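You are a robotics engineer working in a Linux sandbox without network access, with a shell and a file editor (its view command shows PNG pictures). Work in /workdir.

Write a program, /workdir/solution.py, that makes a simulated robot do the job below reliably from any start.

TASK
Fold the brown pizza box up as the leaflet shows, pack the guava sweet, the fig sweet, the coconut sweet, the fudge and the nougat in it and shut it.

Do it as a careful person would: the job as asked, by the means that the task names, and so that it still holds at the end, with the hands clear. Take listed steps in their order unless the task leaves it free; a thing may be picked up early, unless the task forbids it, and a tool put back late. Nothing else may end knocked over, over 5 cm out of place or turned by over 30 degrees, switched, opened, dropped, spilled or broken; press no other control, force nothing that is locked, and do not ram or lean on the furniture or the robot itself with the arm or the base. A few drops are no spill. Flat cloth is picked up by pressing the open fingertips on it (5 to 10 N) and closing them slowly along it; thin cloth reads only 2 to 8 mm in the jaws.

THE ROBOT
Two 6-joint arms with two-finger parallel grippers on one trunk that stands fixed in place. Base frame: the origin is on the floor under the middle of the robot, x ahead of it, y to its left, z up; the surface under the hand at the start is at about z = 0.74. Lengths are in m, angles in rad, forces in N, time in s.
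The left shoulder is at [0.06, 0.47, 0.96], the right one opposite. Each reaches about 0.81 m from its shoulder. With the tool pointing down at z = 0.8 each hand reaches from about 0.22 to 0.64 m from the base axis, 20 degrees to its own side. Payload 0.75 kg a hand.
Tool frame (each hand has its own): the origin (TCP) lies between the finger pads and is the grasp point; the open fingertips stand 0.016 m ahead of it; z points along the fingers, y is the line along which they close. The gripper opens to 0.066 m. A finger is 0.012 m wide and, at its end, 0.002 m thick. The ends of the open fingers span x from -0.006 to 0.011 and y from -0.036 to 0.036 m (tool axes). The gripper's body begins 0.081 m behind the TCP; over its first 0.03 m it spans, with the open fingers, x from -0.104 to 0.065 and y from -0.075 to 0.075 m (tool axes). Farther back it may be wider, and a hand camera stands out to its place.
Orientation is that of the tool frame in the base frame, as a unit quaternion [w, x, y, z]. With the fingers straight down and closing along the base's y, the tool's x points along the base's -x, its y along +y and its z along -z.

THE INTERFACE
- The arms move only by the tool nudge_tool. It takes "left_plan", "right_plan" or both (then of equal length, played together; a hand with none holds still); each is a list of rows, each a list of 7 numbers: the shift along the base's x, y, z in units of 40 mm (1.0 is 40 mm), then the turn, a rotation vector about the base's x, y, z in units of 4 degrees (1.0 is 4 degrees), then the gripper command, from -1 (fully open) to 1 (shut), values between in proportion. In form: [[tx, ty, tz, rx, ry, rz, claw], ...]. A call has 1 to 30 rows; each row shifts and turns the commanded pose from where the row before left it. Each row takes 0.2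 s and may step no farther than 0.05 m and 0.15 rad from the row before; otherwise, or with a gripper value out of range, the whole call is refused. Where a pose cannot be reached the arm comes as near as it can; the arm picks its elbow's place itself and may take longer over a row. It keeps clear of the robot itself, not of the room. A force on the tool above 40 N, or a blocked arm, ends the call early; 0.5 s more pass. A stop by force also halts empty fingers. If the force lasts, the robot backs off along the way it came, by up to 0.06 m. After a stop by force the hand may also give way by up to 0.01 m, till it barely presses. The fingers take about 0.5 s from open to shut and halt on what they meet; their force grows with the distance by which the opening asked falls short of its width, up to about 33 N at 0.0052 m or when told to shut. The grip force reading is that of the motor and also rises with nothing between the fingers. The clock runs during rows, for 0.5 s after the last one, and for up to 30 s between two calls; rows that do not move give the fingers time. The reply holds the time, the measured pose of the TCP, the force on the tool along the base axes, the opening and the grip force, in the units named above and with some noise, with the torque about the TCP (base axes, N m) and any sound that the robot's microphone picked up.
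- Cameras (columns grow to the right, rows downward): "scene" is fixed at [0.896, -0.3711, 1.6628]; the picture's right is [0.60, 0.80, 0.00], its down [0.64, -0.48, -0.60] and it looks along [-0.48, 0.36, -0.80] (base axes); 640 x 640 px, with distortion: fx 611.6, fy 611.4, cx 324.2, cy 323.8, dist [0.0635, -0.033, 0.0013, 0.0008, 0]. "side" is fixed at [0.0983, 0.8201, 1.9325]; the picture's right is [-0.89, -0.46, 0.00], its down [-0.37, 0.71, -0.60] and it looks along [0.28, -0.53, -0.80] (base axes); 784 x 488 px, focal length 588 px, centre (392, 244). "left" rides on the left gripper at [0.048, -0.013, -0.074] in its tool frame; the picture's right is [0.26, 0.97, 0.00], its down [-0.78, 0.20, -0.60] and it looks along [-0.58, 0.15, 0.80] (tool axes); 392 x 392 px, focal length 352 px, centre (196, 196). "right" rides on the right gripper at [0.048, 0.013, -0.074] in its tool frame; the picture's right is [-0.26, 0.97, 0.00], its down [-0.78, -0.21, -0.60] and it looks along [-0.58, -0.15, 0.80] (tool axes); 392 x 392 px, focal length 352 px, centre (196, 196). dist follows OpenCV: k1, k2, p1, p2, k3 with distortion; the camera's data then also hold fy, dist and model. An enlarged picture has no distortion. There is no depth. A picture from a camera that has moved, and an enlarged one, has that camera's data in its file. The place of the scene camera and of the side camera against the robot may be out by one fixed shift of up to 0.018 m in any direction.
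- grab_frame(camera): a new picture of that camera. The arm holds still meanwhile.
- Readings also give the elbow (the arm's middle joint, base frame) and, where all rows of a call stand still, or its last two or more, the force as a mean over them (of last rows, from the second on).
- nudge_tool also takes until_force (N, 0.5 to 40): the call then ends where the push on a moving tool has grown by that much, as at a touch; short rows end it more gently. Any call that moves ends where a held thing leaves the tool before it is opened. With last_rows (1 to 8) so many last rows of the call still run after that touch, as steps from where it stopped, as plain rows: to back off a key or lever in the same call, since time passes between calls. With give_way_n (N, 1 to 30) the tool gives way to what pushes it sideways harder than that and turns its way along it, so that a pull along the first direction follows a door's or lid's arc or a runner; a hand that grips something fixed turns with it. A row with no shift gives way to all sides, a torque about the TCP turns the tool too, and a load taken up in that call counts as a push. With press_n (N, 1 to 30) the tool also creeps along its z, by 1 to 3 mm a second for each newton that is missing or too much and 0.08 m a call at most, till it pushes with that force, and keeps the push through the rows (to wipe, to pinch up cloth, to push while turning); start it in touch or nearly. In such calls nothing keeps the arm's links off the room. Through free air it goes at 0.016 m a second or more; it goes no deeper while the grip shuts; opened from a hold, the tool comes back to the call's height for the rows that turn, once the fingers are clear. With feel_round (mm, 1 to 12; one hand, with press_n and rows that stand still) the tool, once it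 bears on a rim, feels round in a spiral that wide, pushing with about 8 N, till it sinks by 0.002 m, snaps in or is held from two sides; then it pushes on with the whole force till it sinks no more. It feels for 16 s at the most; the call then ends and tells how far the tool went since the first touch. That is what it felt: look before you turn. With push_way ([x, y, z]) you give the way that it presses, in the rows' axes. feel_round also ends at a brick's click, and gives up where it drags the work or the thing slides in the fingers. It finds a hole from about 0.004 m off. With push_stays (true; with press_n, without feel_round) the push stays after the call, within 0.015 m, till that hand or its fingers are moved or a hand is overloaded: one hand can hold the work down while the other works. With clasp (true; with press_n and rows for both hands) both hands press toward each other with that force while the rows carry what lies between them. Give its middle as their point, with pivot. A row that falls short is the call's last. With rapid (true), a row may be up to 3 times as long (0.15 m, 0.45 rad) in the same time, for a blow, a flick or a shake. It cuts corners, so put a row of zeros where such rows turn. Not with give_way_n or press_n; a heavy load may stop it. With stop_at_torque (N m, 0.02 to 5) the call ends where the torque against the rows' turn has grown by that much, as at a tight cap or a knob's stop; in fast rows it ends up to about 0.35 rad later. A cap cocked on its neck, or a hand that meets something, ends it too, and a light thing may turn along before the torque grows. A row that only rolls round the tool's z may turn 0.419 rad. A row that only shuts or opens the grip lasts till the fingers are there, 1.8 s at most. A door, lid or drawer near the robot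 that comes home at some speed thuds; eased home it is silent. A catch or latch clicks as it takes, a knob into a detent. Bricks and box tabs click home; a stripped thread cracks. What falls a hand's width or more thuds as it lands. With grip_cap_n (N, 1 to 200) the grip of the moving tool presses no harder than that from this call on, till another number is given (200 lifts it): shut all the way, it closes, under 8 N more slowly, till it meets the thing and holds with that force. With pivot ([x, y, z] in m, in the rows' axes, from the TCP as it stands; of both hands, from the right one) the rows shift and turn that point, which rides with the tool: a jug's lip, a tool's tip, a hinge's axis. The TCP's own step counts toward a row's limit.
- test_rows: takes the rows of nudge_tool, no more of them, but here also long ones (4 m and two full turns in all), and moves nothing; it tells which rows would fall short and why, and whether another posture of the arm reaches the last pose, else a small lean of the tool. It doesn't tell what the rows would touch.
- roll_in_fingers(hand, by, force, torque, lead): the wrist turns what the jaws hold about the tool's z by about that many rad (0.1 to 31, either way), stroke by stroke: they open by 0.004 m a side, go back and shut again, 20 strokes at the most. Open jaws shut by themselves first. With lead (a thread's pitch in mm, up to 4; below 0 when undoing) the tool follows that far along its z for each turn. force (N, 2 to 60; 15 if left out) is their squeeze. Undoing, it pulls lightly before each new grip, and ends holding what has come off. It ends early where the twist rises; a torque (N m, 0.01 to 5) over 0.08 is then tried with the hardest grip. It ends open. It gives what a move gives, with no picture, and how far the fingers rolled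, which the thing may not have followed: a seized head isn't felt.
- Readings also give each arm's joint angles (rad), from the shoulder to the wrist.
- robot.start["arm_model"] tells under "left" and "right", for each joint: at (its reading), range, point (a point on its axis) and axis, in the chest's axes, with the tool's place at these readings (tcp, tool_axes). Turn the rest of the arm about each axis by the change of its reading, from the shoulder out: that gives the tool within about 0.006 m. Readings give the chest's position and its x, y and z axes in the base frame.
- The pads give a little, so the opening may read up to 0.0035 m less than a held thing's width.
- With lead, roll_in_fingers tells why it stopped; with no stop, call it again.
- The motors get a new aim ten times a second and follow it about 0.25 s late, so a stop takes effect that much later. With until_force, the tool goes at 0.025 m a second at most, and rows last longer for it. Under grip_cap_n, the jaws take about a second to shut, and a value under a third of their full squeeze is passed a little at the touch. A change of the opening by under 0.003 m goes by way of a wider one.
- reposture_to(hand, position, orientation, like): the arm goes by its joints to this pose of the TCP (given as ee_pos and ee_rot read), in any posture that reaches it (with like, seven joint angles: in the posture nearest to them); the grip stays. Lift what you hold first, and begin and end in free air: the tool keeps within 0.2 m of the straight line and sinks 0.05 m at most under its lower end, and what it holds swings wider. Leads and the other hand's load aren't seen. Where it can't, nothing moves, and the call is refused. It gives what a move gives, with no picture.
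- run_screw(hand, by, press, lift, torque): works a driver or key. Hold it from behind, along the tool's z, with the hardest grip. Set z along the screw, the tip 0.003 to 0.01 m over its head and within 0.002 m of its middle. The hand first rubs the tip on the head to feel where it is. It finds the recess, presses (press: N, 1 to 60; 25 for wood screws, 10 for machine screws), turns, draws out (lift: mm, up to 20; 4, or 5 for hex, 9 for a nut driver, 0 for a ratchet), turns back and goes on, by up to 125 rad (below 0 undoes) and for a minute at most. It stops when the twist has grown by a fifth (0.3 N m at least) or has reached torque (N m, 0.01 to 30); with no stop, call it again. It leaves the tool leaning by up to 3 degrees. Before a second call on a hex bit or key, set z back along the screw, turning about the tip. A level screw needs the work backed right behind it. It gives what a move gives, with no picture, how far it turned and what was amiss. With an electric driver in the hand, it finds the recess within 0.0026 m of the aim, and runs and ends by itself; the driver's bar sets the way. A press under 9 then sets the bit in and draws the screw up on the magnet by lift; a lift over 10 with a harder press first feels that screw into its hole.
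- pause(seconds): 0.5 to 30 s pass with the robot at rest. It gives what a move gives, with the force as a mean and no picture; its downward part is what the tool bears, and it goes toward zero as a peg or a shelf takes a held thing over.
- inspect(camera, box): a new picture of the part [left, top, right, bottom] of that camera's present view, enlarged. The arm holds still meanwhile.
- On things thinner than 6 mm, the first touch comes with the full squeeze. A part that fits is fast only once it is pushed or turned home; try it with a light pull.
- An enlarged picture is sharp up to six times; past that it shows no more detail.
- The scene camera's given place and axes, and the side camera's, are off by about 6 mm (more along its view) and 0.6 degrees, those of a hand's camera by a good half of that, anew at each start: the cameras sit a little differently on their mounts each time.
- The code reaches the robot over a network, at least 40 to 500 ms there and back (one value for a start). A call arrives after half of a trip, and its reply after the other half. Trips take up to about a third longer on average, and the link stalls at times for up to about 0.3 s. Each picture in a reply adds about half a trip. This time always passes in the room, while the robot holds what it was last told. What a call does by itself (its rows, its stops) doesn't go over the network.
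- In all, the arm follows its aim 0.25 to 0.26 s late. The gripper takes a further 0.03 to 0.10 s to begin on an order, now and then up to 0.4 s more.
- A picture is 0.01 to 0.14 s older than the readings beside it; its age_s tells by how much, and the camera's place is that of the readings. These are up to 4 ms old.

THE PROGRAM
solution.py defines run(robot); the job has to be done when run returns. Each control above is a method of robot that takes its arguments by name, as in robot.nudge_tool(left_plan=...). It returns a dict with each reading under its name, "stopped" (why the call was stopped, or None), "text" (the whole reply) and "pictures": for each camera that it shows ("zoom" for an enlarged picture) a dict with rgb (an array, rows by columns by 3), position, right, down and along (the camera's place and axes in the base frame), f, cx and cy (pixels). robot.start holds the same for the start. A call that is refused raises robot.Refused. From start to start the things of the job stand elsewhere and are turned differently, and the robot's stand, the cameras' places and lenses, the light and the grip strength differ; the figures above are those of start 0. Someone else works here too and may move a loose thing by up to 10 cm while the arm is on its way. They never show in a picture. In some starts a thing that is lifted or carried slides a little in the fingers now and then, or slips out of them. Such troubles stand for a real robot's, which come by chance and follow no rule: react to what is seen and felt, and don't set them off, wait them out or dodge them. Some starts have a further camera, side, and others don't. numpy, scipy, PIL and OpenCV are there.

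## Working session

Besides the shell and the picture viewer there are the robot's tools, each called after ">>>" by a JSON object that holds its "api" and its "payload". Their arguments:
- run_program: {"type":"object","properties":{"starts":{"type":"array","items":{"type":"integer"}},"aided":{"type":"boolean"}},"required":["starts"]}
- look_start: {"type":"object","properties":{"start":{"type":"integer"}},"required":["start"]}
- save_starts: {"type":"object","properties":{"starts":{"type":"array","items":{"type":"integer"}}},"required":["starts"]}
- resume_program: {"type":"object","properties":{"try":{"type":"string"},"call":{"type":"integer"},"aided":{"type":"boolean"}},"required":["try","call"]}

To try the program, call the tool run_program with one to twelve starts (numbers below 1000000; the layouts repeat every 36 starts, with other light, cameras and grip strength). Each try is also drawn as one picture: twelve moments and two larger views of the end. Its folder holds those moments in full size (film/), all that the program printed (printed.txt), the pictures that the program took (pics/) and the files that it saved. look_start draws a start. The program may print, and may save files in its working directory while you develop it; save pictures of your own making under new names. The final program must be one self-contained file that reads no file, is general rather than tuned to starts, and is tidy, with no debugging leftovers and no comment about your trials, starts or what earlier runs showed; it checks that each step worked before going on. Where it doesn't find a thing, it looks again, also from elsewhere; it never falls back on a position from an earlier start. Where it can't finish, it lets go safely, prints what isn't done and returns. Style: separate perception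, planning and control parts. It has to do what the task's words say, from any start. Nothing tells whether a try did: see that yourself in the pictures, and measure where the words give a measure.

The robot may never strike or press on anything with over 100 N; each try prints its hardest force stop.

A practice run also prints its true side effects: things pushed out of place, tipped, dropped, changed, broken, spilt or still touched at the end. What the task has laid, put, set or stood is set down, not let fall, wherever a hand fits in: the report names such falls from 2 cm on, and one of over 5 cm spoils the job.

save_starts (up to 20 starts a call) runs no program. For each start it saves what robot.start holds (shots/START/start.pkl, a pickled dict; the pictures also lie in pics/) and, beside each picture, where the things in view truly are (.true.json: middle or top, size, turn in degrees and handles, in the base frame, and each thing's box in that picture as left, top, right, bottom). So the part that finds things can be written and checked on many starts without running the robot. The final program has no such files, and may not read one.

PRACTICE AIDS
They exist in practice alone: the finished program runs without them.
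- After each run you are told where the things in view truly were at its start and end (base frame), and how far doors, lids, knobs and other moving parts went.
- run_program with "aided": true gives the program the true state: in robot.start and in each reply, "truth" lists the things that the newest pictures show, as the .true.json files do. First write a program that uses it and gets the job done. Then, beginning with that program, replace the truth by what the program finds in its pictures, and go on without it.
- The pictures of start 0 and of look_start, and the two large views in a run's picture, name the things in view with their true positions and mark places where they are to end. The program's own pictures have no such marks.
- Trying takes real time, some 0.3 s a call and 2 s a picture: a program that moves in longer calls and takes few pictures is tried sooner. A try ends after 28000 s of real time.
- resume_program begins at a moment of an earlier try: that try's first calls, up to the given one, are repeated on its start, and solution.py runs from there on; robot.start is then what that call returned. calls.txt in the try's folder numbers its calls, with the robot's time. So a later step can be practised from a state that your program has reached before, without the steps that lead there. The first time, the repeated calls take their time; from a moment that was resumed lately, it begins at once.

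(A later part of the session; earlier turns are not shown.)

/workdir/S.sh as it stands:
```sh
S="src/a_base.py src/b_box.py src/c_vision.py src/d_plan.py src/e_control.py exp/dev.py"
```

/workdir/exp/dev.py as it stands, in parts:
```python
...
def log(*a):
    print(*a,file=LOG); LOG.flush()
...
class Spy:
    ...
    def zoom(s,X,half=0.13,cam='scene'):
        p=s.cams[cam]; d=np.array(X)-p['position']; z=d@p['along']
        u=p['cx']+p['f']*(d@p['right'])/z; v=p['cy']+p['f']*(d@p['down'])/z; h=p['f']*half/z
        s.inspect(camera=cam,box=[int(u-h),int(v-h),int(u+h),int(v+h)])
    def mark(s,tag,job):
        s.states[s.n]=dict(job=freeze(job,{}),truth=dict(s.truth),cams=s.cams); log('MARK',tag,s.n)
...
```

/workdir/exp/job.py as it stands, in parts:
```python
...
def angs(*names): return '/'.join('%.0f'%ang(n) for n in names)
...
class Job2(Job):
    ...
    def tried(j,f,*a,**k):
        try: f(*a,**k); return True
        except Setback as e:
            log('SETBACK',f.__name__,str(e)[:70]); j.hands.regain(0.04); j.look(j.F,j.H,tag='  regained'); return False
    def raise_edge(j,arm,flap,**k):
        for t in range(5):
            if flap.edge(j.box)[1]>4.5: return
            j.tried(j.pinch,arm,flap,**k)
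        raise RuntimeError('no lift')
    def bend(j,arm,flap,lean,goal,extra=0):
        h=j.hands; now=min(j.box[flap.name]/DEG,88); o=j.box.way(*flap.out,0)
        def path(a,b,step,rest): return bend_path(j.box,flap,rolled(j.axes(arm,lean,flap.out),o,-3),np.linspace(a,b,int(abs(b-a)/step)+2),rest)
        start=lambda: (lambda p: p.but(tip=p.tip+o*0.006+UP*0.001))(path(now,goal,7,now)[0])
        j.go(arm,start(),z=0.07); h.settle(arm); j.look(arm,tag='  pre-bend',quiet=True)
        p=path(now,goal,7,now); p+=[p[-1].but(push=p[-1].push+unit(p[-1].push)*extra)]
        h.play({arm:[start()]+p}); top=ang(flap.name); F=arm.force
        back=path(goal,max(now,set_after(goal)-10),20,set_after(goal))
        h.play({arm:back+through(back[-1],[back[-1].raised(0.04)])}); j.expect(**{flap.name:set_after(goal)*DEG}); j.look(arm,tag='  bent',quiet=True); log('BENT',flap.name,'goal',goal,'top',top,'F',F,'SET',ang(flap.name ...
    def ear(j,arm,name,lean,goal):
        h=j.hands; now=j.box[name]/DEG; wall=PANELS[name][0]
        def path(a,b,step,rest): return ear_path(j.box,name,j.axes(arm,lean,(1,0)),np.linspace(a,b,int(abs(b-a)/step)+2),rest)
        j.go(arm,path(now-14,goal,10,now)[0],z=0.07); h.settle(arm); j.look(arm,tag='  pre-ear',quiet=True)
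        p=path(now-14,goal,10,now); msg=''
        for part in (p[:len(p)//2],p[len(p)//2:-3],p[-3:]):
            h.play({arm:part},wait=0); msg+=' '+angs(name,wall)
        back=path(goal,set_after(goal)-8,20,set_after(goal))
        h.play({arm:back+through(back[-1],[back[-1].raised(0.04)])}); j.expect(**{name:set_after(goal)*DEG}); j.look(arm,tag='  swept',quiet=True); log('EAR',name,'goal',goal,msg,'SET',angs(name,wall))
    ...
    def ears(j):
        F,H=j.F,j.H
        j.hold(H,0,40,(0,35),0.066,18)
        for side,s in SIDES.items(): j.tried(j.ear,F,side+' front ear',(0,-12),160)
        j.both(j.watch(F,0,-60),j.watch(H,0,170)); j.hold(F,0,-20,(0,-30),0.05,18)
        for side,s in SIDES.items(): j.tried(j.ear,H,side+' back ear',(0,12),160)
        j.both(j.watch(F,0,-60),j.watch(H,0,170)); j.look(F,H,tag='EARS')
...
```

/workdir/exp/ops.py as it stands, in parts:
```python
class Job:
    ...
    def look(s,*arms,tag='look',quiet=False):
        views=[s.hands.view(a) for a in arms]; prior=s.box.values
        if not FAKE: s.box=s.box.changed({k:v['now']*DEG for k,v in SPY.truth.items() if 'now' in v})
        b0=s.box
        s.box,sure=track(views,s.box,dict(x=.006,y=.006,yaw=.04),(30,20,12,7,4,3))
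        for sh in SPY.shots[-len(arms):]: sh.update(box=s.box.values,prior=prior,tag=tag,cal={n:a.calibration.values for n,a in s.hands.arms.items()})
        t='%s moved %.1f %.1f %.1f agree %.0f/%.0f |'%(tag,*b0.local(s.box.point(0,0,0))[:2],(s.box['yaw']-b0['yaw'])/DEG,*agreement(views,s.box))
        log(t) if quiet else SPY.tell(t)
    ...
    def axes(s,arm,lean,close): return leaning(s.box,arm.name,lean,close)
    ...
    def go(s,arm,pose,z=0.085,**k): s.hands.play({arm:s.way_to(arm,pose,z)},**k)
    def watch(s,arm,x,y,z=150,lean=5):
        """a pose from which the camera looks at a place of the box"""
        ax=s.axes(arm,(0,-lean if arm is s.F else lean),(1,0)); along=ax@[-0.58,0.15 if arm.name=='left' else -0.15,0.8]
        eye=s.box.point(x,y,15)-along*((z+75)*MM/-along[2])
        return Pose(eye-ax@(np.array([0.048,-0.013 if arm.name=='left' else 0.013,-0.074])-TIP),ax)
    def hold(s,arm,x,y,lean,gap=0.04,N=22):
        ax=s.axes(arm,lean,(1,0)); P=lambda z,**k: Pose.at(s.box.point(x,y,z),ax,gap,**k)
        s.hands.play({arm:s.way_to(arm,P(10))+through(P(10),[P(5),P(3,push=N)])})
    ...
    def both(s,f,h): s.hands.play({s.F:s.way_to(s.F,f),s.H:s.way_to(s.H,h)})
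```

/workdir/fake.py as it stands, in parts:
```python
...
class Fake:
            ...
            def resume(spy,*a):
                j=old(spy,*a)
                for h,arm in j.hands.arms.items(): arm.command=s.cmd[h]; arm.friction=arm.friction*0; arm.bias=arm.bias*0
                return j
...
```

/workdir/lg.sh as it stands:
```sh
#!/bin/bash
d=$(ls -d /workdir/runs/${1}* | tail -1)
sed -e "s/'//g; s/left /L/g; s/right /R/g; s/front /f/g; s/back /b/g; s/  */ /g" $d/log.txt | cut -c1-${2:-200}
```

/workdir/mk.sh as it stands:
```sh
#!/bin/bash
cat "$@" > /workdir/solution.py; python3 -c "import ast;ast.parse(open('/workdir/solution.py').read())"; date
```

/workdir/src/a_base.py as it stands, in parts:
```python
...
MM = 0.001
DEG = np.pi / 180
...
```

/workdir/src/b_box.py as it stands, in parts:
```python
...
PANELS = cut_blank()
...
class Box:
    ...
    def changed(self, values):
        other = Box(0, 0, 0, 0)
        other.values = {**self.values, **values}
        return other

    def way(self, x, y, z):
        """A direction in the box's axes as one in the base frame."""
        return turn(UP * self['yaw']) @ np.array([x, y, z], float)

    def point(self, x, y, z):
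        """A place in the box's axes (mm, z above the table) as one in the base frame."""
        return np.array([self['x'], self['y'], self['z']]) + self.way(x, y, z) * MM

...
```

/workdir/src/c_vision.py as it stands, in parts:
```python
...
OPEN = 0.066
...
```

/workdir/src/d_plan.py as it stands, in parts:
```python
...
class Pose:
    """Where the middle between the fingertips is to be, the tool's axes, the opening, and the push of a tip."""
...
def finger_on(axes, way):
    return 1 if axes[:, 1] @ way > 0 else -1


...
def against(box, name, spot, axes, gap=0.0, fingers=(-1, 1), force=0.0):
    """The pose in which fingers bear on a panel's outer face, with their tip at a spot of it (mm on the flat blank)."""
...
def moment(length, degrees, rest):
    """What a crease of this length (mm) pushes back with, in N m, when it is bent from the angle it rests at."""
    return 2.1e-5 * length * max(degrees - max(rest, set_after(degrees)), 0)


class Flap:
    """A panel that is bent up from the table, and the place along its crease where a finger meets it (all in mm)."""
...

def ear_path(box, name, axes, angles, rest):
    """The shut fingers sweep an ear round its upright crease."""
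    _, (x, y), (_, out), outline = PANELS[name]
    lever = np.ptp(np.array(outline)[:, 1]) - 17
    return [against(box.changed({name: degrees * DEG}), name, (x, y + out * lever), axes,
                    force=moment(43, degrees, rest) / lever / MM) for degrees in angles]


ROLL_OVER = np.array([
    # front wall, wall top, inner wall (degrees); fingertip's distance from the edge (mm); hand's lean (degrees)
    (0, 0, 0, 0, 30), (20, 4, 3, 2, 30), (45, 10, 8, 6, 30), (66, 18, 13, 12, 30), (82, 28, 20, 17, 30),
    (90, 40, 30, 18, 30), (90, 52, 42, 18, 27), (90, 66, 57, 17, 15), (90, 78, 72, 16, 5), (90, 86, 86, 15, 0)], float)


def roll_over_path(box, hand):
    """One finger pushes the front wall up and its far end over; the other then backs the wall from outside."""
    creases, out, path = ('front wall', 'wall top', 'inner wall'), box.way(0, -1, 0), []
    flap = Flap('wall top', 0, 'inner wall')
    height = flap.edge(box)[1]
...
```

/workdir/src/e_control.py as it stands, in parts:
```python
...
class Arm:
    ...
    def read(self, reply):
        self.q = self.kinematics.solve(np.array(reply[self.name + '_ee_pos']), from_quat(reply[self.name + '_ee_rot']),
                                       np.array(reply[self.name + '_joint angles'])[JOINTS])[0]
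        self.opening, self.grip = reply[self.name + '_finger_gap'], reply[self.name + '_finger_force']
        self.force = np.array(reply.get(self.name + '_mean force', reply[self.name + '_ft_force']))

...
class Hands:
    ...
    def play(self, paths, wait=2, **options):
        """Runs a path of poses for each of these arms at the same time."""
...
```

>>> {"api": "run_program", "payload": {"starts": [27,30,4], "aided": true}}

```text
start 27: the program ran to its end; ended at 300 s after 174 calls; force stops 1, the hardest at 40 N; side effects: none; picture: runs/024_start27/film.png
truly, at the start (base frame, m): brown pizza box middle [0.424, 0.071, 0.741], turned -168.0 degrees; guava sweet middle [0.403, 0.412, 0.753], turned -15.0 degrees; brown pizza box inside top [0.424, 0.069, 0.743], turned -168.0 degrees; fig sweet middle [0.555, 0.354, 0.754], turned -85.0 degrees; coconut sweet middle [0.682, 0.355, 0.751], turned -150.0 degrees; fudge middle [0.47, -0.369, 0.752], turned -141.0 degrees; nougat middle [0.661, -0.326, 0.752], turned -27.0 degrees; brown pizza box right lid wing middle [0.37, -0.185, 0.741], turned to 0.0 degrees (shut 90.0, open 0.0); brown pizza box lid middle [0.472, -0.16, 0.741], turned to 0.0 degrees (shut 90.0, open 0.0); brown pizza box right back ear middle [0.336, -0.071, 0.741], turned to 0.0 degrees (shut 90.0, open 0.0); brown pizza box back wall middle [0.449, -0.047, 0.741], turned to -0.0 degrees (shut 90.0, open 0.0); brown pizza box lid flap middle [0.495, -0.269, 0.741], turned to 0.0 degrees (shut 90.0, open 0.0); brown pizza box left lid wing middle [0.577, -0.142, 0.741], turned to 0.0 degrees (shut 90.0, open 0.0); brown pizza box left back ear middle [0.562, -0.023, 0.741], turned to 0.0 degrees (shut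 90.0, open 0.0); brown pizza box right side middle [0.311, 0.047, 0.741], turned to 0.0 degrees (shut 90.0, open 0.0); brown pizza box left side middle [0.537, 0.095, 0.741], turned to 0.0 degrees (shut 90.0, open 0.0)
truly, at the end (base frame, m): brown pizza box middle [0.429, 0.027, 0.742], turned -171.0 degrees; guava sweet middle [0.403, 0.412, 0.753], turned -15.0 degrees; brown pizza box inside top [0.43, 0.026, 0.743], turned -171.0 degrees; fig sweet middle [0.555, 0.354, 0.754], turned -85.0 degrees; coconut sweet middle [0.682, 0.355, 0.751], turned -150.0 degrees; fudge middle [0.47, -0.369, 0.752], turned -141.0 degrees; nougat middle [0.661, -0.326, 0.752], turned -27.0 degrees; brown pizza box inner wall middle [0.411, 0.147, 0.81], turned to 15.9 degrees (shut 90.0, open 0.0); brown pizza box right side middle [0.333, 0.013, 0.765], turned to 75.7 degrees (shut 90.0, open 0.0); brown pizza box wall top middle [0.411, 0.152, 0.783], turned to 33.9 degrees (shut 90.0, open 0.0); brown pizza box right front ear middle [0.346, 0.114, 0.772], turned to 80.6 degrees (shut 90.0, open 0.0); brown pizza box front wall middle [0.413, 0.137, 0.761], turned to 52.8 degrees (shut 90.0, open 0.0); brown pizza box right back ear middle [0.349, -0.106, 0.764], turned to -4.1 degrees (shut 90.0, open 0.0); brown pizza box back wall middle [0.448, -0.092, 0.741], turned to -0.0 degrees (shut 90.0, open 0.0); brown pizza box left front ear middle [0.483, 0.134, 0.772], turned to 81.7 degrees (shut 90.0, open 0.0); brown pizza box left side middle [0.526, 0.042, 0.765], turned to 75.7 degrees (shut 90.0, open 0.0)
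truly, parts that move: brown pizza box right lid wing turns from 90 (shut) to 0 (open) degrees: 0 at the start, 0 to 0.2 on the way, 0.1 at the end; brown pizza box lid turns from 90 (shut) to 0 (open) degrees: 0 at the start, 0 to 0.1 on the way, -0 at the end; brown pizza box right back ear turns from 90 (shut) to 0 (open) degrees: 0 at the start, -21.3 to 0.1 on the way, -4.1 at the end; brown pizza box back wall turns from 90 (shut) to 0 (open) degrees: -0 at the start, -0.1 to 0.2 on the way, -0 at the end; brown pizza box lid flap turns from 90 (shut) to 0 (open) degrees: 0 at the start, 0 to 0.3 on the way, 0.3 at the end; brown pizza box left lid wing turns from 90 (shut) to 0 (open) degrees: 0 at the start, 0 to 0.1 on the way, 0.1 at the end; brown pizza box left back ear turns from 90 (shut) to 0 (open) degrees: 0 at the start, -19.8 to 0 on the way, -6.1 at the end; brown pizza box right side turns from 90 (shut) to 0 (open) degrees: 0 at the start, 0 to 144.1 on the way, 75.7 at the end

start 30: the program ran to its end; ended at 297 s after 155 calls; force stops 0; side effects: none; picture: runs/024_start30/film.png
truly, at the start (base frame, m): brown pizza box middle [0.34, 0.019, 0.741], turned -178.0 degrees; guava sweet middle [0.309, 0.355, 0.753], turned -172.0 degrees; brown pizza box inside top [0.34, 0.017, 0.743], turned -178.0 degrees; fig sweet middle [0.333, 0.448, 0.754], turned -75.0 degrees; coconut sweet middle [0.545, 0.314, 0.751], turned -12.0 degrees; fudge middle [0.355, -0.457, 0.752], turned -75.0 degrees; nougat middle [0.451, -0.381, 0.752], turned -135.0 degrees; brown pizza box inner wall middle [0.335, 0.194, 0.741], turned to 0.0 degrees (shut 90.0, open 0.0); brown pizza box wall top middle [0.336, 0.167, 0.741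], turned to -0.0 degrees (shut 90.0, open 0.0); brown pizza box front wall middle [0.337, 0.14, 0.741], turned to -0.0 degrees (shut 90.0, open 0.0); brown pizza box left front ear middle [0.452, 0.144, 0.741], turned to -0.0 degrees (shut 90.0, open 0.0); brown pizza box back wall middle [0.343, -0.102, 0.741], turned to -0.0 degrees (shut 90.0, open 0.0); brown pizza box lid middle [0.346, -0.217, 0.741], turned to 0.0 degrees (shut 90.0, open 0.0); brown pizza box right back ear middle [0.228, -0.104, 0.741], turned to 0.0 degrees (shut 90.0, open 0.0); brown pizza box right lid wing middle [0.241, -0.223, 0.741], turned to 0.0 degrees (shut 90.0, open 0.0); brown pizza box right front ear middle [0.221, 0.138, 0.741], turned to -0.0 degrees (shut 90.0, open 0.0)
truly, at the end (base frame, m): brown pizza box middle [0.391, 0.042, 0.741], turned -179.0 degrees; guava sweet middle [0.309, 0.355, 0.753], turned -172.0 degrees; brown pizza box inside top [0.391, 0.04, 0.743], turned -179.0 degrees; fig sweet middle [0.333, 0.448, 0.754], turned -75.0 degrees; coconut sweet middle [0.545, 0.314, 0.751], turned -12.0 degrees; fudge middle [0.355, -0.457, 0.752], turned -75.0 degrees; nougat middle [0.451, -0.381, 0.752], turned -135.0 degrees; brown pizza box inner wall middle [0.39, 0.157, 0.811], turned to 20.8 degrees (shut 90.0, open 0.0); brown pizza box wall top middle [0.39, 0.164, 0.785], turned to 29.4 degrees (shut 90.0, open 0.0); brown pizza box lid middle [0.394, -0.195, 0.742], turned to -0.1 degrees (shut 90.0, open 0.0); brown pizza box right front ear middle [0.321, 0.139, 0.772], turned to 81.2 degrees (shut 90.0, open 0.0); brown pizza box front wall middle [0.39, 0.151, 0.762], turned to 57.2 degrees (shut 90.0, open 0.0); brown pizza box right lid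 wing middle [0.288, -0.199, 0.742], turned to 0.3 degrees (shut 90.0, open 0.0); brown pizza box lid flap middle [0.395, -0.306, 0.742], turned to 0.1 degrees (shut 90.0, open 0.0); brown pizza box left front ear middle [0.46, 0.139, 0.772], turned to 82.3 degrees (shut 90.0, open 0.0); brown pizza box right back ear middle [0.321, -0.055, 0.771], turned to 83.4 degrees (shut 90.0, open 0.0)
truly, parts that move: brown pizza box inner wall turns from 90 (shut) to 0 (open) degrees: 0 at the start, 0 to 41.2 on the way, 20.8 at the end; brown pizza box wall top turns from 90 (shut) to 0 (open) degrees: -0 at the start, -0 to 59.1 on the way, 29.4 at the end; brown pizza box front wall turns from 90 (shut) to 0 (open) degrees: -0 at the start, -0.2 to 100.9 on the way, 57.2 at the end; brown pizza box left front ear turns from 90 (shut) to 0 (open) degrees: -0 at the start, -19.7 to 159.2 on the way, 82.3 at the end; brown pizza box back wall turns from 90 (shut) to 0 (open) degrees: -0 at the start, -0.1 to 0.1 on the way, 0.1 at the end; brown pizza box lid turns from 90 (shut) to 0 (open) degrees: 0 at the start, -0.1 to 0.1 on the way, -0.1 at the end; brown pizza box right back ear turns from 90 (shut) to 0 (open) degrees: 0 at the start, -24 to 160 on the way, 83.4 at the end; brown pizza box right lid wing turns from 90 (shut) to 0 (open) degrees: 0 at the start, 0 to 0.3 on the way, 0.3 at the end

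start 4: the program ran to its end; ended at 290 s after 156 calls; force stops 0; side effects: none; picture: runs/024_start4/film.png
truly, at the start (base frame, m): brown pizza box middle [0.436, 0.158, 0.741], turned 157.0 degrees; guava sweet middle [0.529, 0.48, 0.753], turned 157.0 degrees; brown pizza box inside top [0.435, 0.156, 0.743], turned 157.0 degrees; fig sweet middle [0.327, 0.514, 0.754], turned -31.0 degrees; coconut sweet middle [0.658, 0.344, 0.751], turned -115.0 degrees; fudge middle [0.543, -0.277, 0.752], turned -166.0 degrees; nougat middle [0.645, -0.154, 0.752], turned -66.0 degrees; brown pizza box right lid wing middle [0.245, -0.022, 0.741], turned to 0.0 degrees (shut 90.0, open 0.0); brown pizza box lid middle [0.344, -0.06, 0.741], turned to 0.0 degrees (shut 90.0, open 0.0); brown pizza box right back ear middle [0.283, 0.092, 0.741], turned to 0.0 degrees (shut 90.0, open 0.0); brown pizza box lid flap middle [0.301, -0.162, 0.741], turned to 0.0 degrees (shut 90.0, open 0.0); brown pizza box back wall middle [0.389, 0.047, 0.741], turned to -0.0 degrees (shut 90.0, open 0.0); brown pizza box left lid wing middle [0.44, -0.104, 0.741], turned to 0.0 degrees (shut 90.0, open 0.0); brown pizza box right front ear middle [0.377, 0.316, 0.741], turned to -0.0 degrees (shut 90.0, open 0.0); brown pizza box right side middle [0.33, 0.203, 0.741], turned to 0.0 degrees (shut 90.0, open 0.0); brown pizza box left back ear middle [0.496, 0.002, 0.741], turned to 0.0 degrees (shut 90.0, open 0.0)
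truly, at the end (base frame, m): brown pizza box middle [0.399, 0.067, 0.741], turned 175.0 degrees; guava sweet middle [0.529, 0.48, 0.753], turned 157.0 degrees; brown pizza box inside top [0.399, 0.065, 0.743], turned 175.0 degrees; fig sweet middle [0.327, 0.514, 0.754], turned -31.0 degrees; coconut sweet middle [0.658, 0.344, 0.751], turned -115.0 degrees; fudge middle [0.543, -0.277, 0.752], turned -166.0 degrees; nougat middle [0.645, -0.154, 0.752], turned -66.0 degrees; brown pizza box inner wall middle [0.409, 0.183, 0.812], turned to 18.3 degrees (shut 90.0, open 0.0); brown pizza box wall top middle [0.41, 0.189, 0.786], turned to 29.2 degrees (shut 90.0, open 0.0); brown pizza box lid middle [0.379, -0.168, 0.742], turned to -0.1 degrees (shut 90.0, open 0.0); brown pizza box right front ear middle [0.339, 0.171, 0.772], turned to 80.0 degrees (shut 90.0, open 0.0); brown pizza box front wall middle [0.409, 0.176, 0.762], turned to 57.5 degrees (shut 90.0, open 0.0); brown pizza box right lid wing middle [0.273, -0.163, 0.742], turned to 0.1 degrees (shut 90.0, open 0.0); brown pizza box lid flap middle [0.37, -0.279, 0.742], turned to 0.3 degrees (shut 90.0, open 0.0); brown pizza box left front ear middle [0.477, 0.158, 0.772], turned to 81.3 degrees (shut 90.0, open 0.0); brown pizza box right back ear middle [0.32, -0.023, 0.771], turned to 83.5 degrees (shut 90.0, open 0.0)
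truly, parts that move: brown pizza box right lid wing turns from 90 (shut) to 0 (open) degrees: 0 at the start, 0 to 0.2 on the way, 0.1 at the end; brown pizza box lid turns from 90 (shut) to 0 (open) degrees: 0 at the start, -0.1 to 0.1 on the way, -0.1 at the end; brown pizza box right back ear turns from 90 (shut) to 0 (open) degrees: 0 at the start, -24.6 to 161.9 on the way, 83.5 at the end; brown pizza box lid flap turns from 90 (shut) to 0 (open) degrees: 0 at the start, 0 to 0.4 on the way, 0.3 at the end; brown pizza box back wall turns from 90 (shut) to 0 (open) degrees: -0 at the start, -0.1 to 0.2 on the way, 0.2 at the end; brown pizza box left lid wing turns from 90 (shut) to 0 (open) degrees: 0 at the start, 0 to 0.3 on the way, 0.3 at the end; brown pizza box right front ear turns from 90 (shut) to 0 (open) degrees: -0 at the start, -24.6 to 155.6 on the way, 80 at the end; brown pizza box right side turns from 90 (shut) to 0 (open) degrees: 0 at the start, 0 to 145.3 on the way, 76.2 at the end
```

```bash
cd /workdir && ./lg.sh 024_start30 210 | grep -v "^ pre\|^ post\|^ bent\|^ swept\|^TEXT #[0-9] "; echo; ./lg.sh 024_start27 160 | grep "PINCH\|BENT\|^EAR \|STOP\|SETB"; echo;  ./lg.sh 024_start4 160 | grep "PINCH\|BENT\|^EAR \|STOP\|SETB\|roll "; cat tile.py; ls runs/024_start30/pics | grep zoom
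```

```text
coarse 0.34044855628065024 0.036883510454138735 177.0 1.5696274042129517
CALIBRATED 334.0 23.0 738.6 182.6 agree 2287/2520 #27 t35 [340. 19. 741.] -178.0 {} F [-2. 0.9 -2.8] [-0.4 0.6 -2.1] gap 66.0 66.0
[0.3 0.3 0.3 0.3 0.2 0.3 0.2 0.4 0.3 0.2 0.4 0.4 0.3 0.2 0.1 0.2 0.4 0.3]
after drag moved 4.3 2.1 0.3 agree 441/497 | #33 t54 [394. 42. 742.] 179.0 {} F [ 1.6 0.5 -0.1] [ 1.7 1.2 -0.2] gap 65.8 66.0
MARK dragged 33
PINCH Lside g60.4 | g59.3 F15,19 a3 | g58.7 F13,19 a14 | g56.4 F10,21 a37 SET 14
BENT Lside goal 150 top 143.7 F [11. -2.9 9.2] SET 76.0
PINCH Rside g53.8 | g53.3 F11,24 a3 | g52.9 F10,25 a14 | g51.4 F15,27 a34 SET 12
BENT Rside goal 150 top 145.2 F [-8.9 0. 10.2] SET 76.2
SIDES moved -0.2 0.7 -0.3 agree 422/495 | #79 t159 [389. 44. 741.] -179.0 {Lfear: -5.7, Rbear: -7.7, Rfear: -7.9, Rside: 76.2, Lbear: -5.7, Lside: 75.7} F [-0.6 0.1 -1.4] [1.1 0.5 0.6] gap 64.4 66.0
MARK sides 79
EAR Lfear goal 160 55/86 138/83 159/72 SET 82/70
EAR Rfear goal 160 59/89 138/86 157/74 SET 81/71
EAR Lbear goal 160 50/84 139/80 162/70 SET 83/68
EAR Rbear goal 160 55/87 142/83 160/72 SET 84/69
EARS moved -0.5 2.5 -0.1 agree 366/498 | #118 t233 [389. 44. 741.] -179.0 {Lfear: 82.2, Rbear: 83.5, Rfear: 81.1, Rside: 69.3, Lbear: 83.3, Lside: 67.5} F [-0.5 -0.6 -1.4] [-1.4 -0.9 -0.8] gap 66.0 66.0
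TEXT #119 2.06 times; it has an f, cx and cy of its own
MARK ears 119
PINCH wall top g60.0 | g59.8 F12,24 a1/2 | g59.2 F12,24 a7/8 | g55.6 F16,25 a35/14 SET 12/1
MARK fpinched 131
 roll 0 0/1/12 ears 82/81 sides 68/69 F [ 3.4 -3. 2.4] g0.0
 roll 4 10/7/20 ears 82/81 sides 68/69 F [ 1.1 -1.7 -5.7] g0.0
 roll 8 34/11/27 ears 82/81 sides 68/69 F [ 0.1 -1.7 -6.2] g0.0
 roll 12 65/10/25 ears 82/81 sides 68/69 F [ 4.3 -5.6 3.5] g13.7
 roll 16 91/8/22 ears 94/94 sides 68/69 F [ 4. -4.2 3.7] g52.1
 roll 20 98/18/33 ears 115/118 sides 68/69 F [ 4.7 -4.3 8.5] g52.3
 roll 24 100/27/36 ears 125/125 sides 68/69 F [10.4 -9. 15.3] g39.4
 roll 28 101/31/36 ears 130/131 sides 68/69 F [ 13.9 -13.6 25. ] g34.2
 roll 32 101/33/36 ears 132/134 sides 68/70 F [ 15. -10.1 28.7] g24.2
 roll 36 100/35/36 ears 134/135 sides 68/71 F [12.6 -3.9 28.6] g15.6
 shut 96/39/41 g0.0
FRONT moved 0.6 0.2 0.2 agree 210/405 | #154 t296 [391. 42. 741.] -179.0 {inner wall: 20.8, wall top: 29.4, fwall: 57.2, Lfear: 82.3, Rbear: 83.4, Rfear: 81.2, Rside: 75.4, Lbear: 83.2, Lside: 67.5} F [ 0.6 -1.
MARK f155

PINCH Lside g60.0 | g59.7 F15,17 a3 | g59.1 F14,19 a14 | g57.0 F13,18 a36 SET 12
BENT Lside goal 150 top 143.8 F [11.6 -3.5 10.6] SET 75.5
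PINCH Rside g62.7 | g62.4 F9,22 a5 | g61.8 F11,24 a16 | g59.1 F12,25 a40 SET 14
BENT Rside goal 150 top 144.1 F [-9.8 1.8 9.5] SET 75.5
EAR Lfear goal 160 59/86 139/84 159/72 SET 82/69
EAR Rfear goal 160 56/83 135/82 157/72 SET 80/69
SETBACK ear out of reach
EAR Rbear goal 160 -3/70 -4/70 -4/70 SET -4/70
STOPPED #125 stopped in row 1 (Lhand): the force on the tool passed its limit at 40 N (the readings are from after the stop); the commanded pose is now the meas
SETBACK pinch stopped in row 1 (Lhand): the force on the tool passed its limit a
PINCH wall top g23.7 LOST SET 0/-0
PINCH wall top g58.5 | g55.5 F11,23 a1/2 | g55.2 F10,22 a7/7 | g52.8 F16,26 a27/18 SET 7/3
SETBACK fa hand fell short

PINCH Lside g60.5 | g59.2 F18,17 a3 | g58.6 F16,18 a14 | g56.4 F14,20 a37 SET 13
BENT Lside goal 150 top 143.1 F [10.8 -2.7 10.3] SET 75.8
PINCH Rside g62.3 | g61.7 F13,26 a5 | g61.1 F13,24 a16 | g58.6 F16,27 a39 SET 14
BENT Rside goal 150 top 145.3 F [-9.9 2.2 8. ] SET 76.0
EAR Lfear goal 160 52/87 136/85 158/73 SET 81/69
EAR Rfear goal 160 57/85 136/84 156/74 SET 80/71
EAR Lbear goal 160 49/85 138/80 161/69 SET 83/66
EAR Rbear goal 160 56/87 144/85 162/71 SET 84/68
PINCH wall top g58.9 | g58.6 F13,28 a2/1 | g58.0 F16,25 a7/7 | g54.9 F15,26 a14/33 SET 1/11
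 pre-roll moved -0.0 0.5 0.2 agree 6/6 |
 roll 0 -0/1/11 ears 81/80 sides 66/68 F [ 5.3 -2.7 0.8] g0.0
 roll 4 12/8/20 ears 81/80 sides 66/68 F [ 0.3 -1.3 -5.6] g0.0
 roll 8 35/12/26 ears 81/80 sides 66/68 F [-0.7 -0.8 -5.6] g0.0
 roll 12 66/10/23 ears 81/80 sides 66/68 F [ 6.4 -3.5 2.9] g13.6
 roll 16 91/8/21 ears 96/95 sides 66/68 F [ 6.5 -4. 4.3] g51.8
 roll 20 99/18/32 ears 115/117 sides 66/68 F [ 6.2 -4.6 7.9] g52.1
 roll 24 101/27/34 ears 126/126 sides 66/68 F [ 7.4 -4.1 14. ] g40.0
 roll 28 102/33/34 ears 133/134 sides 66/69 F [16.2 -8. 24.6] g34.4
 roll 32 102/34/34 ears 135/136 sides 66/70 F [20.9 -7. 29.1] g25.1
 roll 36 101/37/36 ears 138/138 sides 66/72 F [16.6 -1.3 28. ] g15.8
import sys, numpy as np, cv2
from PIL import Image
def tile(files, out, cols=3, size=520, labels=True):
    ims=[]
    for f in files:
        im=np.array(Image.open(f).convert('RGB'))
        h,w=im.shape[:2]; s=size/max(h,w)
        im=cv2.resize(im,(int(w*s),int(h*s)),interpolation=cv2.INTER_AREA if s<1 else cv2.INTER_CUBIC)
        c=np.zeros((size,size,3),np.uint8); c[:im.shape[0],:im.shape[1]]=im
        if labels: cv2.putText(c,f.split('/')[-1][:-4],(4,16),cv2.FONT_HERSHEY_SIMPLEX,0.55,(255,255,0),1,cv2.LINE_AA)
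        ims.append(c)
    while len(ims)%cols: ims.append(np.zeros_like(ims[0]))
    Image.fromarray(np.vstack([np.hstack(ims[i:i+cols]) for i in range(0,len(ims),cols)])).save(out)
if __name__=='__main__':
    tile(sys.argv[4:],sys.argv[1],int(sys.argv[2]),int(sys.argv[3]))
145_zoom.json
145_zoom.png
170_zoom.json
170_zoom.png
174_zoom.json
174_zoom.png
177_zoom.json
177_zoom.png
180_zoom.json
180_zoom.png
185_zoom.json
185_zoom.png
```

```bash
cd /workdir && python3 tile.py v/a.png 3 520 runs/024_start30/pics/*zoom.png
```

```text
(no output)
```

View /workdir/v/a.png

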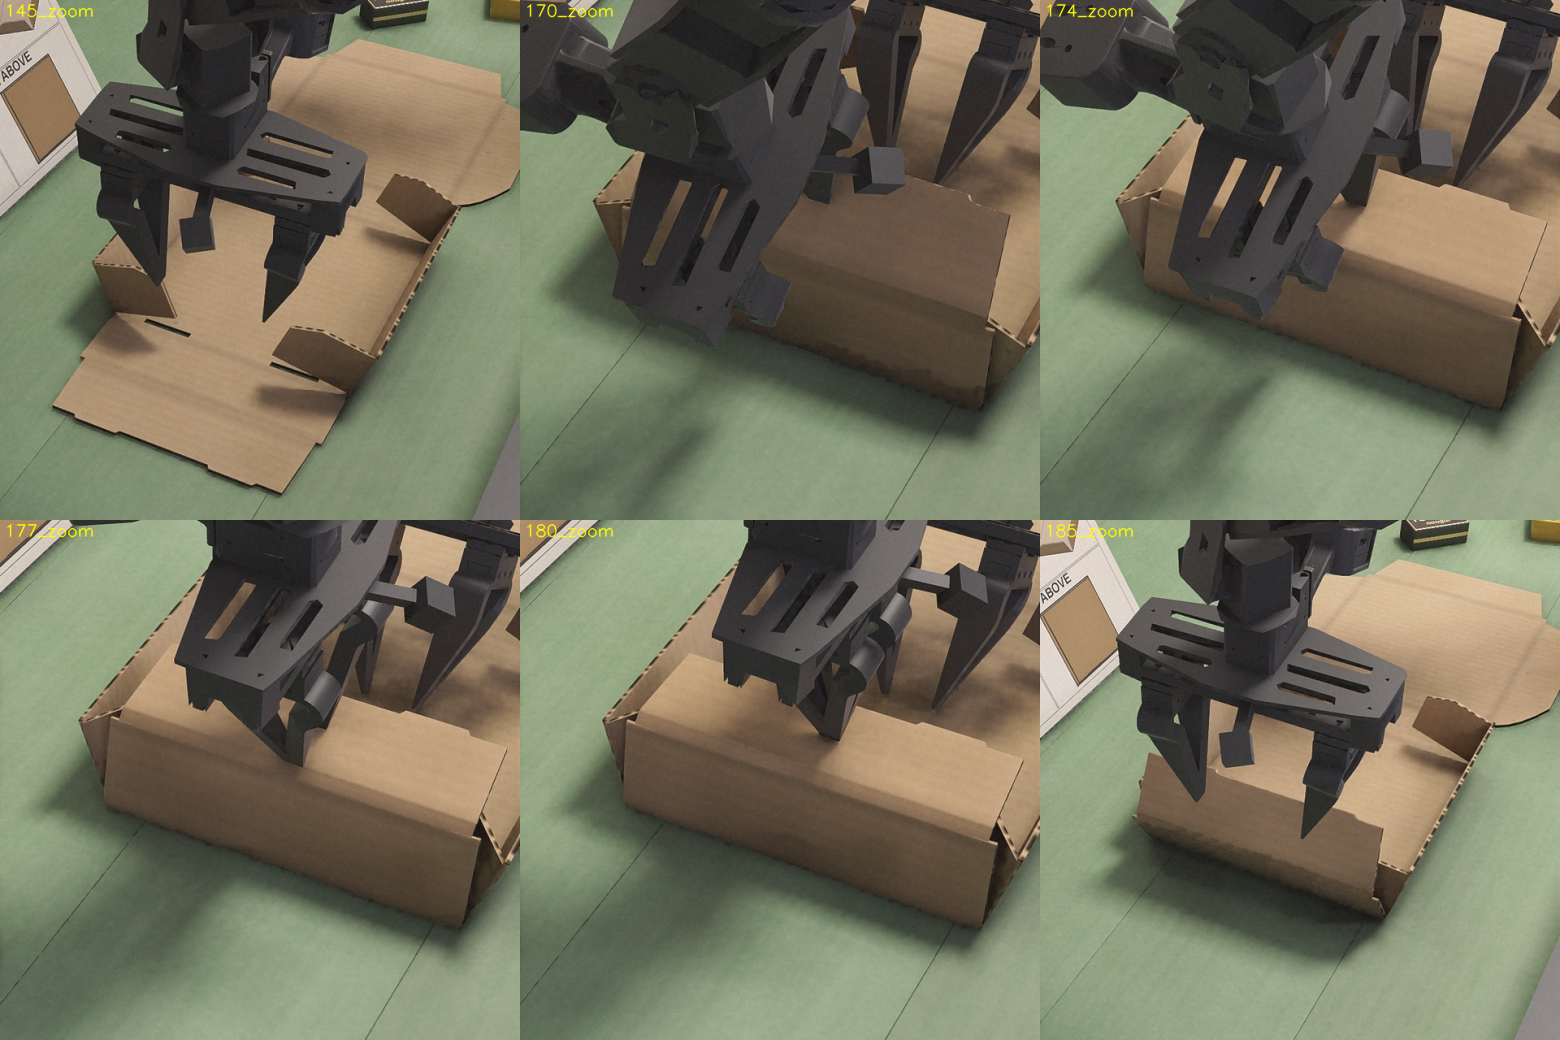

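```bash
cd /workdir && grep -l "side': 8[3-9]\|side': 14[5-9]" runs/*/log.txt; for f in $(grep -l "side': 8[3-9]" runs/0[01]*/log.txt | head -3); do echo == $f; grep "side': \(8[0-9]\|1[2-9][0-9]\)" $f | sed -e "s/'//g; s/left /L/g; s/right /R/g; s/front /f/g; s/back /b/g; s/  */ /g" | cut -c1-200 | head -12; done
```

```text
runs/014_start30/log.txt
runs/015_start30/log.txt
== runs/014_start30/log.txt
 #41 t75 [382. 47. 741.] -180.0 {Lfear: -3.6, Lside: 136.3, Lbear: -3.6} F [ 6. -0.3 3. ] [ 0.2 2.6 28. ] gap 66.0 39.8
 #50 t89 [382. 47. 741.] -180.0 {Lfear: -20.0, Lside: 143.6, Lbear: -19.9} F [ 4.8 1. 11. ] [ 1.7 2.9 28.4] gap 66.0 39.8
 #58 t102 [382. 46. 741.] -180.0 {Lfear: -28.5, Lside: 147.2, Lbear: -28.4} F [ 3.8 0.8 15.7] [ 1.3 2.8 29.2] gap 66.0 39.8
AFTER 172 moved -0.3 0.7 0.0 agree 118/139 | #62 t107 [382. 46. 741.] -180.0 {Lfear: -10.8, Lside: 84.0, Lbear: -10.7} F [ 2.8 -2. -0.2] [ 0.6 2.6 28.1] gap 66.0 39.8
end #65 t112 [382. 47. 741.] -180.0 {Lfear: -10.8, Lside: 84.0, Lbear: -10.7} F [-0.1 -1.4 -0.3] [ 0.9 1.3 -1. ] gap 66.0 40.0
 pre-pinch moved 0.3 -1.8 0.2 agree 146/154 | #72 t125 [382. 47. 741.] -180.0 {Lfear: -10.8, Lside: 84.0, Lbear: -10.7} F [ 0.1 -1.4 -1. ] [ 6.2 5.7 28.5] gap 66.0 40.1
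 #76 t133 [382. 47. 741.] -180.0 {Lfear: -10.8, Rside: 30.0, Lside: 84.0, Lbear: -10.7} F [-13.3 13.5 32.2] [ 5.7 5.1 28.2] gap 49.8 40.1
== runs/015_start30/log.txt
 pre-lift moved 0.1 -3.1 0.2 agree 133/155 | #72 t125 [382. 47. 741.] -180.0 {Lfear: -10.8, Lside: 84.0, Lbear: -10.7} F [-1.9 2.7 -1.5] [ 6. 5. 28.4] gap 66.0 40.0
 #74 t128 [382. 47. 741.] -180.0 {Lfear: -10.8, Lside: 84.0, Lbear: -10.7} F [ 1.1 -0.9 -3.3] [ 4. 2.9 29.5] gap 66.0 40.0
 #75 t130 [382. 47. 741.] -180.0 {Lfear: -10.8, Lside: 84.0, Lbear: -10.7} F [-0.5 0.6 -4.6] [ 5.5 5.4 28.9] gap 66.0 40.0
 #76 t131 [382. 47. 741.] -180.0 {Lfear: -10.8, Lside: 84.0, Lbear: -10.7} F [-0.4 -0.2 -5.4] [ 4.7 4.8 28.3] gap 66.0 40.0
 #77 t133 [382. 47. 741.] -180.0 {Lfear: -10.8, Lside: 84.0, Lbear: -10.7} F [-0.3 -0.4 -3.9] [ 4. 4.4 27.6] gap 66.0 40.0
 #78 t135 [382. 47. 741.] -180.0 {Lfear: -10.8, Lside: 84.0, Lbear: -10.7} F [-3.7 4.5 2.1] [ 3.7 4.1 27.6] gap 66.0 40.0
 #79 t137 [382. 47. 741.] -180.0 {Lfear: -10.8, Lside: 84.0, Lbear: -10.7} F [-4.4 4.6 0.6] [ 4. 3.8 27.6] gap 66.0 40.0
 #80 t140 [382. 47. 741.] -180.0 {Lfear: -10.7, Lside: 84.0, Lbear: -10.7} F [-1.1 -0.2 -1.5] [ 2.8 4.5 26.8] gap 66.0 40.0
AFTER Rside try 0 moved 1.1 0.9 0.3 agree 115/163 | #84 t144 [382. 47. 741.] -180.0 {Lfear: -10.7, Lside: 84.0, Lbear: -10.7} F [-0.2 -0.5 -0.7] [ 2.5 2.9 27.7] gap 66.0 40.0
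 pre-lift moved -1.1 -1.5 -0.3 agree 139/155 | #89 t151 [382. 47. 741.] -180.0 {Lfear: -10.7, Lside: 84.0, Lbear: -10.7} F [-0.8 1.5 -1.9] [ 2.4 3.9 28. ] gap 66.0 40.0
 #91 t154 [382. 47. 741.] -180.0 {Lfear: -10.7, Lside: 84.0, Lbear: -10.7} F [-0.2 -1. -3.6] [ 2.1 0.7 28.8] gap 66.0 40.0
 #92 t156 [382. 47. 741.] -180.0 {Lfear: -10.7, Lside: 84.0, Lbear: -10.7} F [ 0.5 -0.8 -4.8] [ 1. 2.5 28.2] gap 66.0 40.0
```

```bash
cd /workdir && ./lg.sh 024_start27 110 | grep -v "^TEXT #[0-9] " | sed -n 4,48p | cut -c1-110 | awk '{printf "%s; ", $0} END {print ""}' | sed 's/moved //g; s/agree //g; s/ |;/;/g' | cut -c1-2500
```

```text
after drag -7.9 -1.3 2.5 444/507 | #33 t50 [401. 50. 742.] -178.0 {} F [ 2.2 -1.6 0.7] [-1.7 -0.2 ; MARK dragged 33;  pre 2.3 -0.5 0.0 63/65;  post 5.5 -2.8 0.4 96/101; PINCH Lside g60.0 | g59.7 F15,17 a3 | g59.1 F14,19 a14 | g57.0 F13,18 a36 SET 12;  pre-bend 0.4 -1.9 -0.0 120/137;  bent 0.1 0.6 0.3 103/127; BENT Lside goal 150 top 143.8 F [11.6 -3.5 10.6] SET 75.5;  pre 0.3 -0.5 -0.1 26/66;  post -0.7 2.4 0.4 73/97; PINCH Rside g62.7 | g62.4 F9,22 a5 | g61.8 F11,24 a16 | g59.1 F12,25 a40 SET 14;  pre-bend -0.2 -4.1 0.1 93/151;  bent 0.7 2.8 0.3 82/98; BENT Rside goal 150 top 144.1 F [-9.8 1.8 9.5] SET 75.5; SIDES -2.4 1.2 -0.2 397/486 | #76 t146 [395. 52. 741.] -177.0 {Rbear: -6.2, Lbear: -6.1, Rside: 75; MARK sides 76;  pre-ear -0.0 -1.1 -0.1 19/21;  swept 1.1 1.7 -0.2 30/50; EAR Lfear goal 160 59/86 139/84 159/72 SET 82/69;  pre-ear 1.7 -2.5 -0.3 12/27;  swept -0.4 1.6 -0.2 22/51; EAR Rfear goal 160 56/83 135/82 157/72 SET 80/69;  pre-ear 0.7 0.0 0.6 30/39; SETBACK ear out of reach;  regained 2.5 -1.2 0.2 91/110 | #106 t197 [392. 54. 741.] -176.0 {Rbear: -6.2, Lbear: -6.1, Rside:;  pre-ear 0.8 1.6 0.3 9/10;  swept 0.0 0.0 0.0 0/32; EAR Rbear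 goal 160 -3/70 -4/70 -4/70 SET -4/70; EARS 1.4 0.3 -0.3 15/498 | #118 t215 [431. 77. 741.] -173.0 {Rbear: -3.9, Lbear: -6.1, Rside: 70.5; TEXT #119 4.01 times; it has an f, cx and cy of its own; MARK ears 119;  pre 0.0 0.0 0.0 0/50; TEXT #125 stops so far: 1, the hardest at 40 N; TEXT #125 stopped in row 1 (Lhand): the force on the tool passed its limit at 40 N (the readings are from afte; STOPPED #125 stopped in row 1 (Lhand): the force on the tool passed its limit at 40 N (the readings are from a; SETBACK pinch stopped in row 1 (Lhand): the force on the tool passed its limit a;  regained 1.4 1.2 -0.5 8/263 | #130 t234 [427. 67. 742.] -172.0 {Rbear: -3.9, Lbear: -6.1, Rside: ;  pre 0.0 0.0 0.0 0/50;  post 0.0 -1.0 0.4 12/51; PINCH wall top g23.7 LOST SET 0/-0;  pre 0.0 0.0 0.4 12/50;  post 0.0 -0.0 0.2 15/52; PINCH wall top g58.5 | g55.5 F11,23 a1/2 | g55.2 F10,22 a7/7 | g52.8 F16,26 a27/18 SET 7/3; MARK fpinched 147;  pre-roll 0.0 -0.2 0.0 6/8; 
```

```bash
cd /workdir && python3 - <<'E'
s=open('src/d_plan.py').read()
a=s.index('def ear_path'); b=s.index('ROLL_OVER =')
s=s[:a]+'''def ear_path(box, name, axes, angles, rest):
    """One finger sweeps an ear round its upright crease; the other then backs the side wall from outside."""
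    wall, (x, y), (_, out), outline = PANELS[name]
    lever, outward, path = np.ptp(np.array(outline)[:, 1]) - 17, box.way(np.sign(x), 0, 0), []
    inner = -finger_on(axes, outward)
    for degrees in angles:
        upright = np.interp(degrees, [0, 60], [box[wall], max(box[wall], 89 * DEG)])
        state = box.changed({name: degrees * DEG, wall: upright})
        pose = against(state, name, (x, y + out * lever), axes, 0.0, (inner,), moment(43, degrees, rest) / lever / MM)
        backing = (against(state, wall, (x, y - out * 30), axes, 0.0, (-inner,)).tip - pose.tip) @ outward
        gap = min(np.interp(degrees, [30, 80], [0, OPEN]), max(backing, 0) + np.interp(degrees, [100, 130], [0.03, 0]))
        gap = gap if degrees < 90 else min(OPEN, backing + np.interp(degrees, [100, 130], [0.02, 0]))
        path.append(Pose(pose.tip - axes[:, 1] * inner * gap / 2, axes, gap,
                         pose.push * np.interp(degrees, [110, 130], [1, 0]), inner * gap / 2))
    return path


'''+s[b:]
s=s.replace("""        gap = min(np.interp(degrees, [30, 80], [0, OPEN]), max(backing, 0) + np.interp(degrees, [100, 130], [0.03, 0]))
        gap = gap if degrees < 90 else min(OPEN, backing + np.interp(degrees, [100, 130], [0.02, 0]))
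""","""        gap = min(np.interp(degrees, [30, 80], [0, OPEN]), backing + np.interp(degrees, [90, 130], [0.04, 0]))
""")
open('src/d_plan.py','w').write(s)
s=open('exp/job.py').read()
s=s.replace("def bend(j,arm,flap,lean,goal,extra=0):","def bend(j,arm,flap,lean,goal,extra=0,wait=2):").replace("h.play({arm:[start()]+p}); top","h.play({arm:[start()]+p},wait=wait); top")
s=s.replace("h.play({arm:part},wait=0); msg+=' '+angs(name,wall)","h.play({arm:part},wait=0); msg+=' '+angs(name,wall)+' g%.0f'%(arm.opening*1000)")
s=s.replace("(0,-12),160)","(0,-12),165)").replace("(0,12),160)","(0,12),168)")
open('exp/job.py','w').write(s)
E
cat > exp/e18.py <<'E'
@guarded
def main(robot):
    global JOB
    JOB=j=robot.resume('024_start30',79); h=j.hands; F,H=j.F,j.H
    for s,name,trials in ((-1,'left side',((6,2),(6,20),(14,2),(22,2),(22,20))),(1,'right side',((20,2),(20,2),(26,10)))):
        j.go(F,j.watch(F,s*60,-60,110,15)); j.hold(H,-s*45,25,(0,35),0.0,20)
        for extra,wait in trials:
            if j.box[name]>89*DEG: break
            log('extra',extra,'wait',wait)
            if not j.tried(j.bend,F,Flap(name,-20),(0,-20),150,extra,wait): break
    j.both(j.watch(F,0,-60),j.watch(H,0,170)); j.look(F,H,tag='SIDES'); robot.mark('sides',j)
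    j.ears(); robot.zoom(j.box.point(0,0,0),0.2); robot.mark('ears',j)
    j.go(H,j.watch(H,0,230)); j.raise_edge(F,Flap('wall top',0,'inner wall'),top=35); robot.mark('front pinched',j)
    j.tried(j.front); robot.zoom(j.box.point(0,0,0),0.2); robot.mark('front',j)
E
. ./S.sh; ./mk.sh $S exp/ops.py exp/job.py exp/e18.py; python3 fake.py 30 024_start30 79; grep "^EAR " /tmp/fake/log.txt
```

```text
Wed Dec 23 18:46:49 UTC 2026
pre-bend                     NEAR 84 {'hands rails-blob': 18}
pre-bend                     NEAR 89 {'hands rails-blob': 18}
                             NEAR 91 {'hands rails-blob': 18}
pre-bend                     NEAR 95 {'hands rails-blob': 18}
pre-bend                     NEAR 100 {'hands rails-blob': 18}
pre-bend                     NEAR 105 {'hands rails-blob': 18}
                             NEAR 107 {'hands rails-blob': 18}
pre-bend                     NEAR 113 {'hands rails-blob': 18}
pre-bend                     NEAR 118 {'hands rails-blob': 18}
pre-bend                     NEAR 123 {'hands rails-blob': 18}
pre-ear                      NEAR 150 {'right reach': 18}
                             NEAR 151 {'right reach': 13}
pre-roll                     NEAR 190 {'hands rails-blob': 18}
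                             NEAR 194 {'hands rails-blob': 14}
time 224.60000000000014 calls 197
EAR left front ear goal 165  -6/76 g50 -6/76 g34 -6/76 g14 SET -6/76
EAR right front ear goal 165  -8/76 g48 -8/76 g34 -8/76 g14 SET -8/76
EAR left back ear goal 168  -6/76 g52 -6/76 g30 -6/76 g11 SET -6/76
EAR right back ear goal 168  -8/76 g50 -8/76 g30 -8/76 g11 SET -8/76
```

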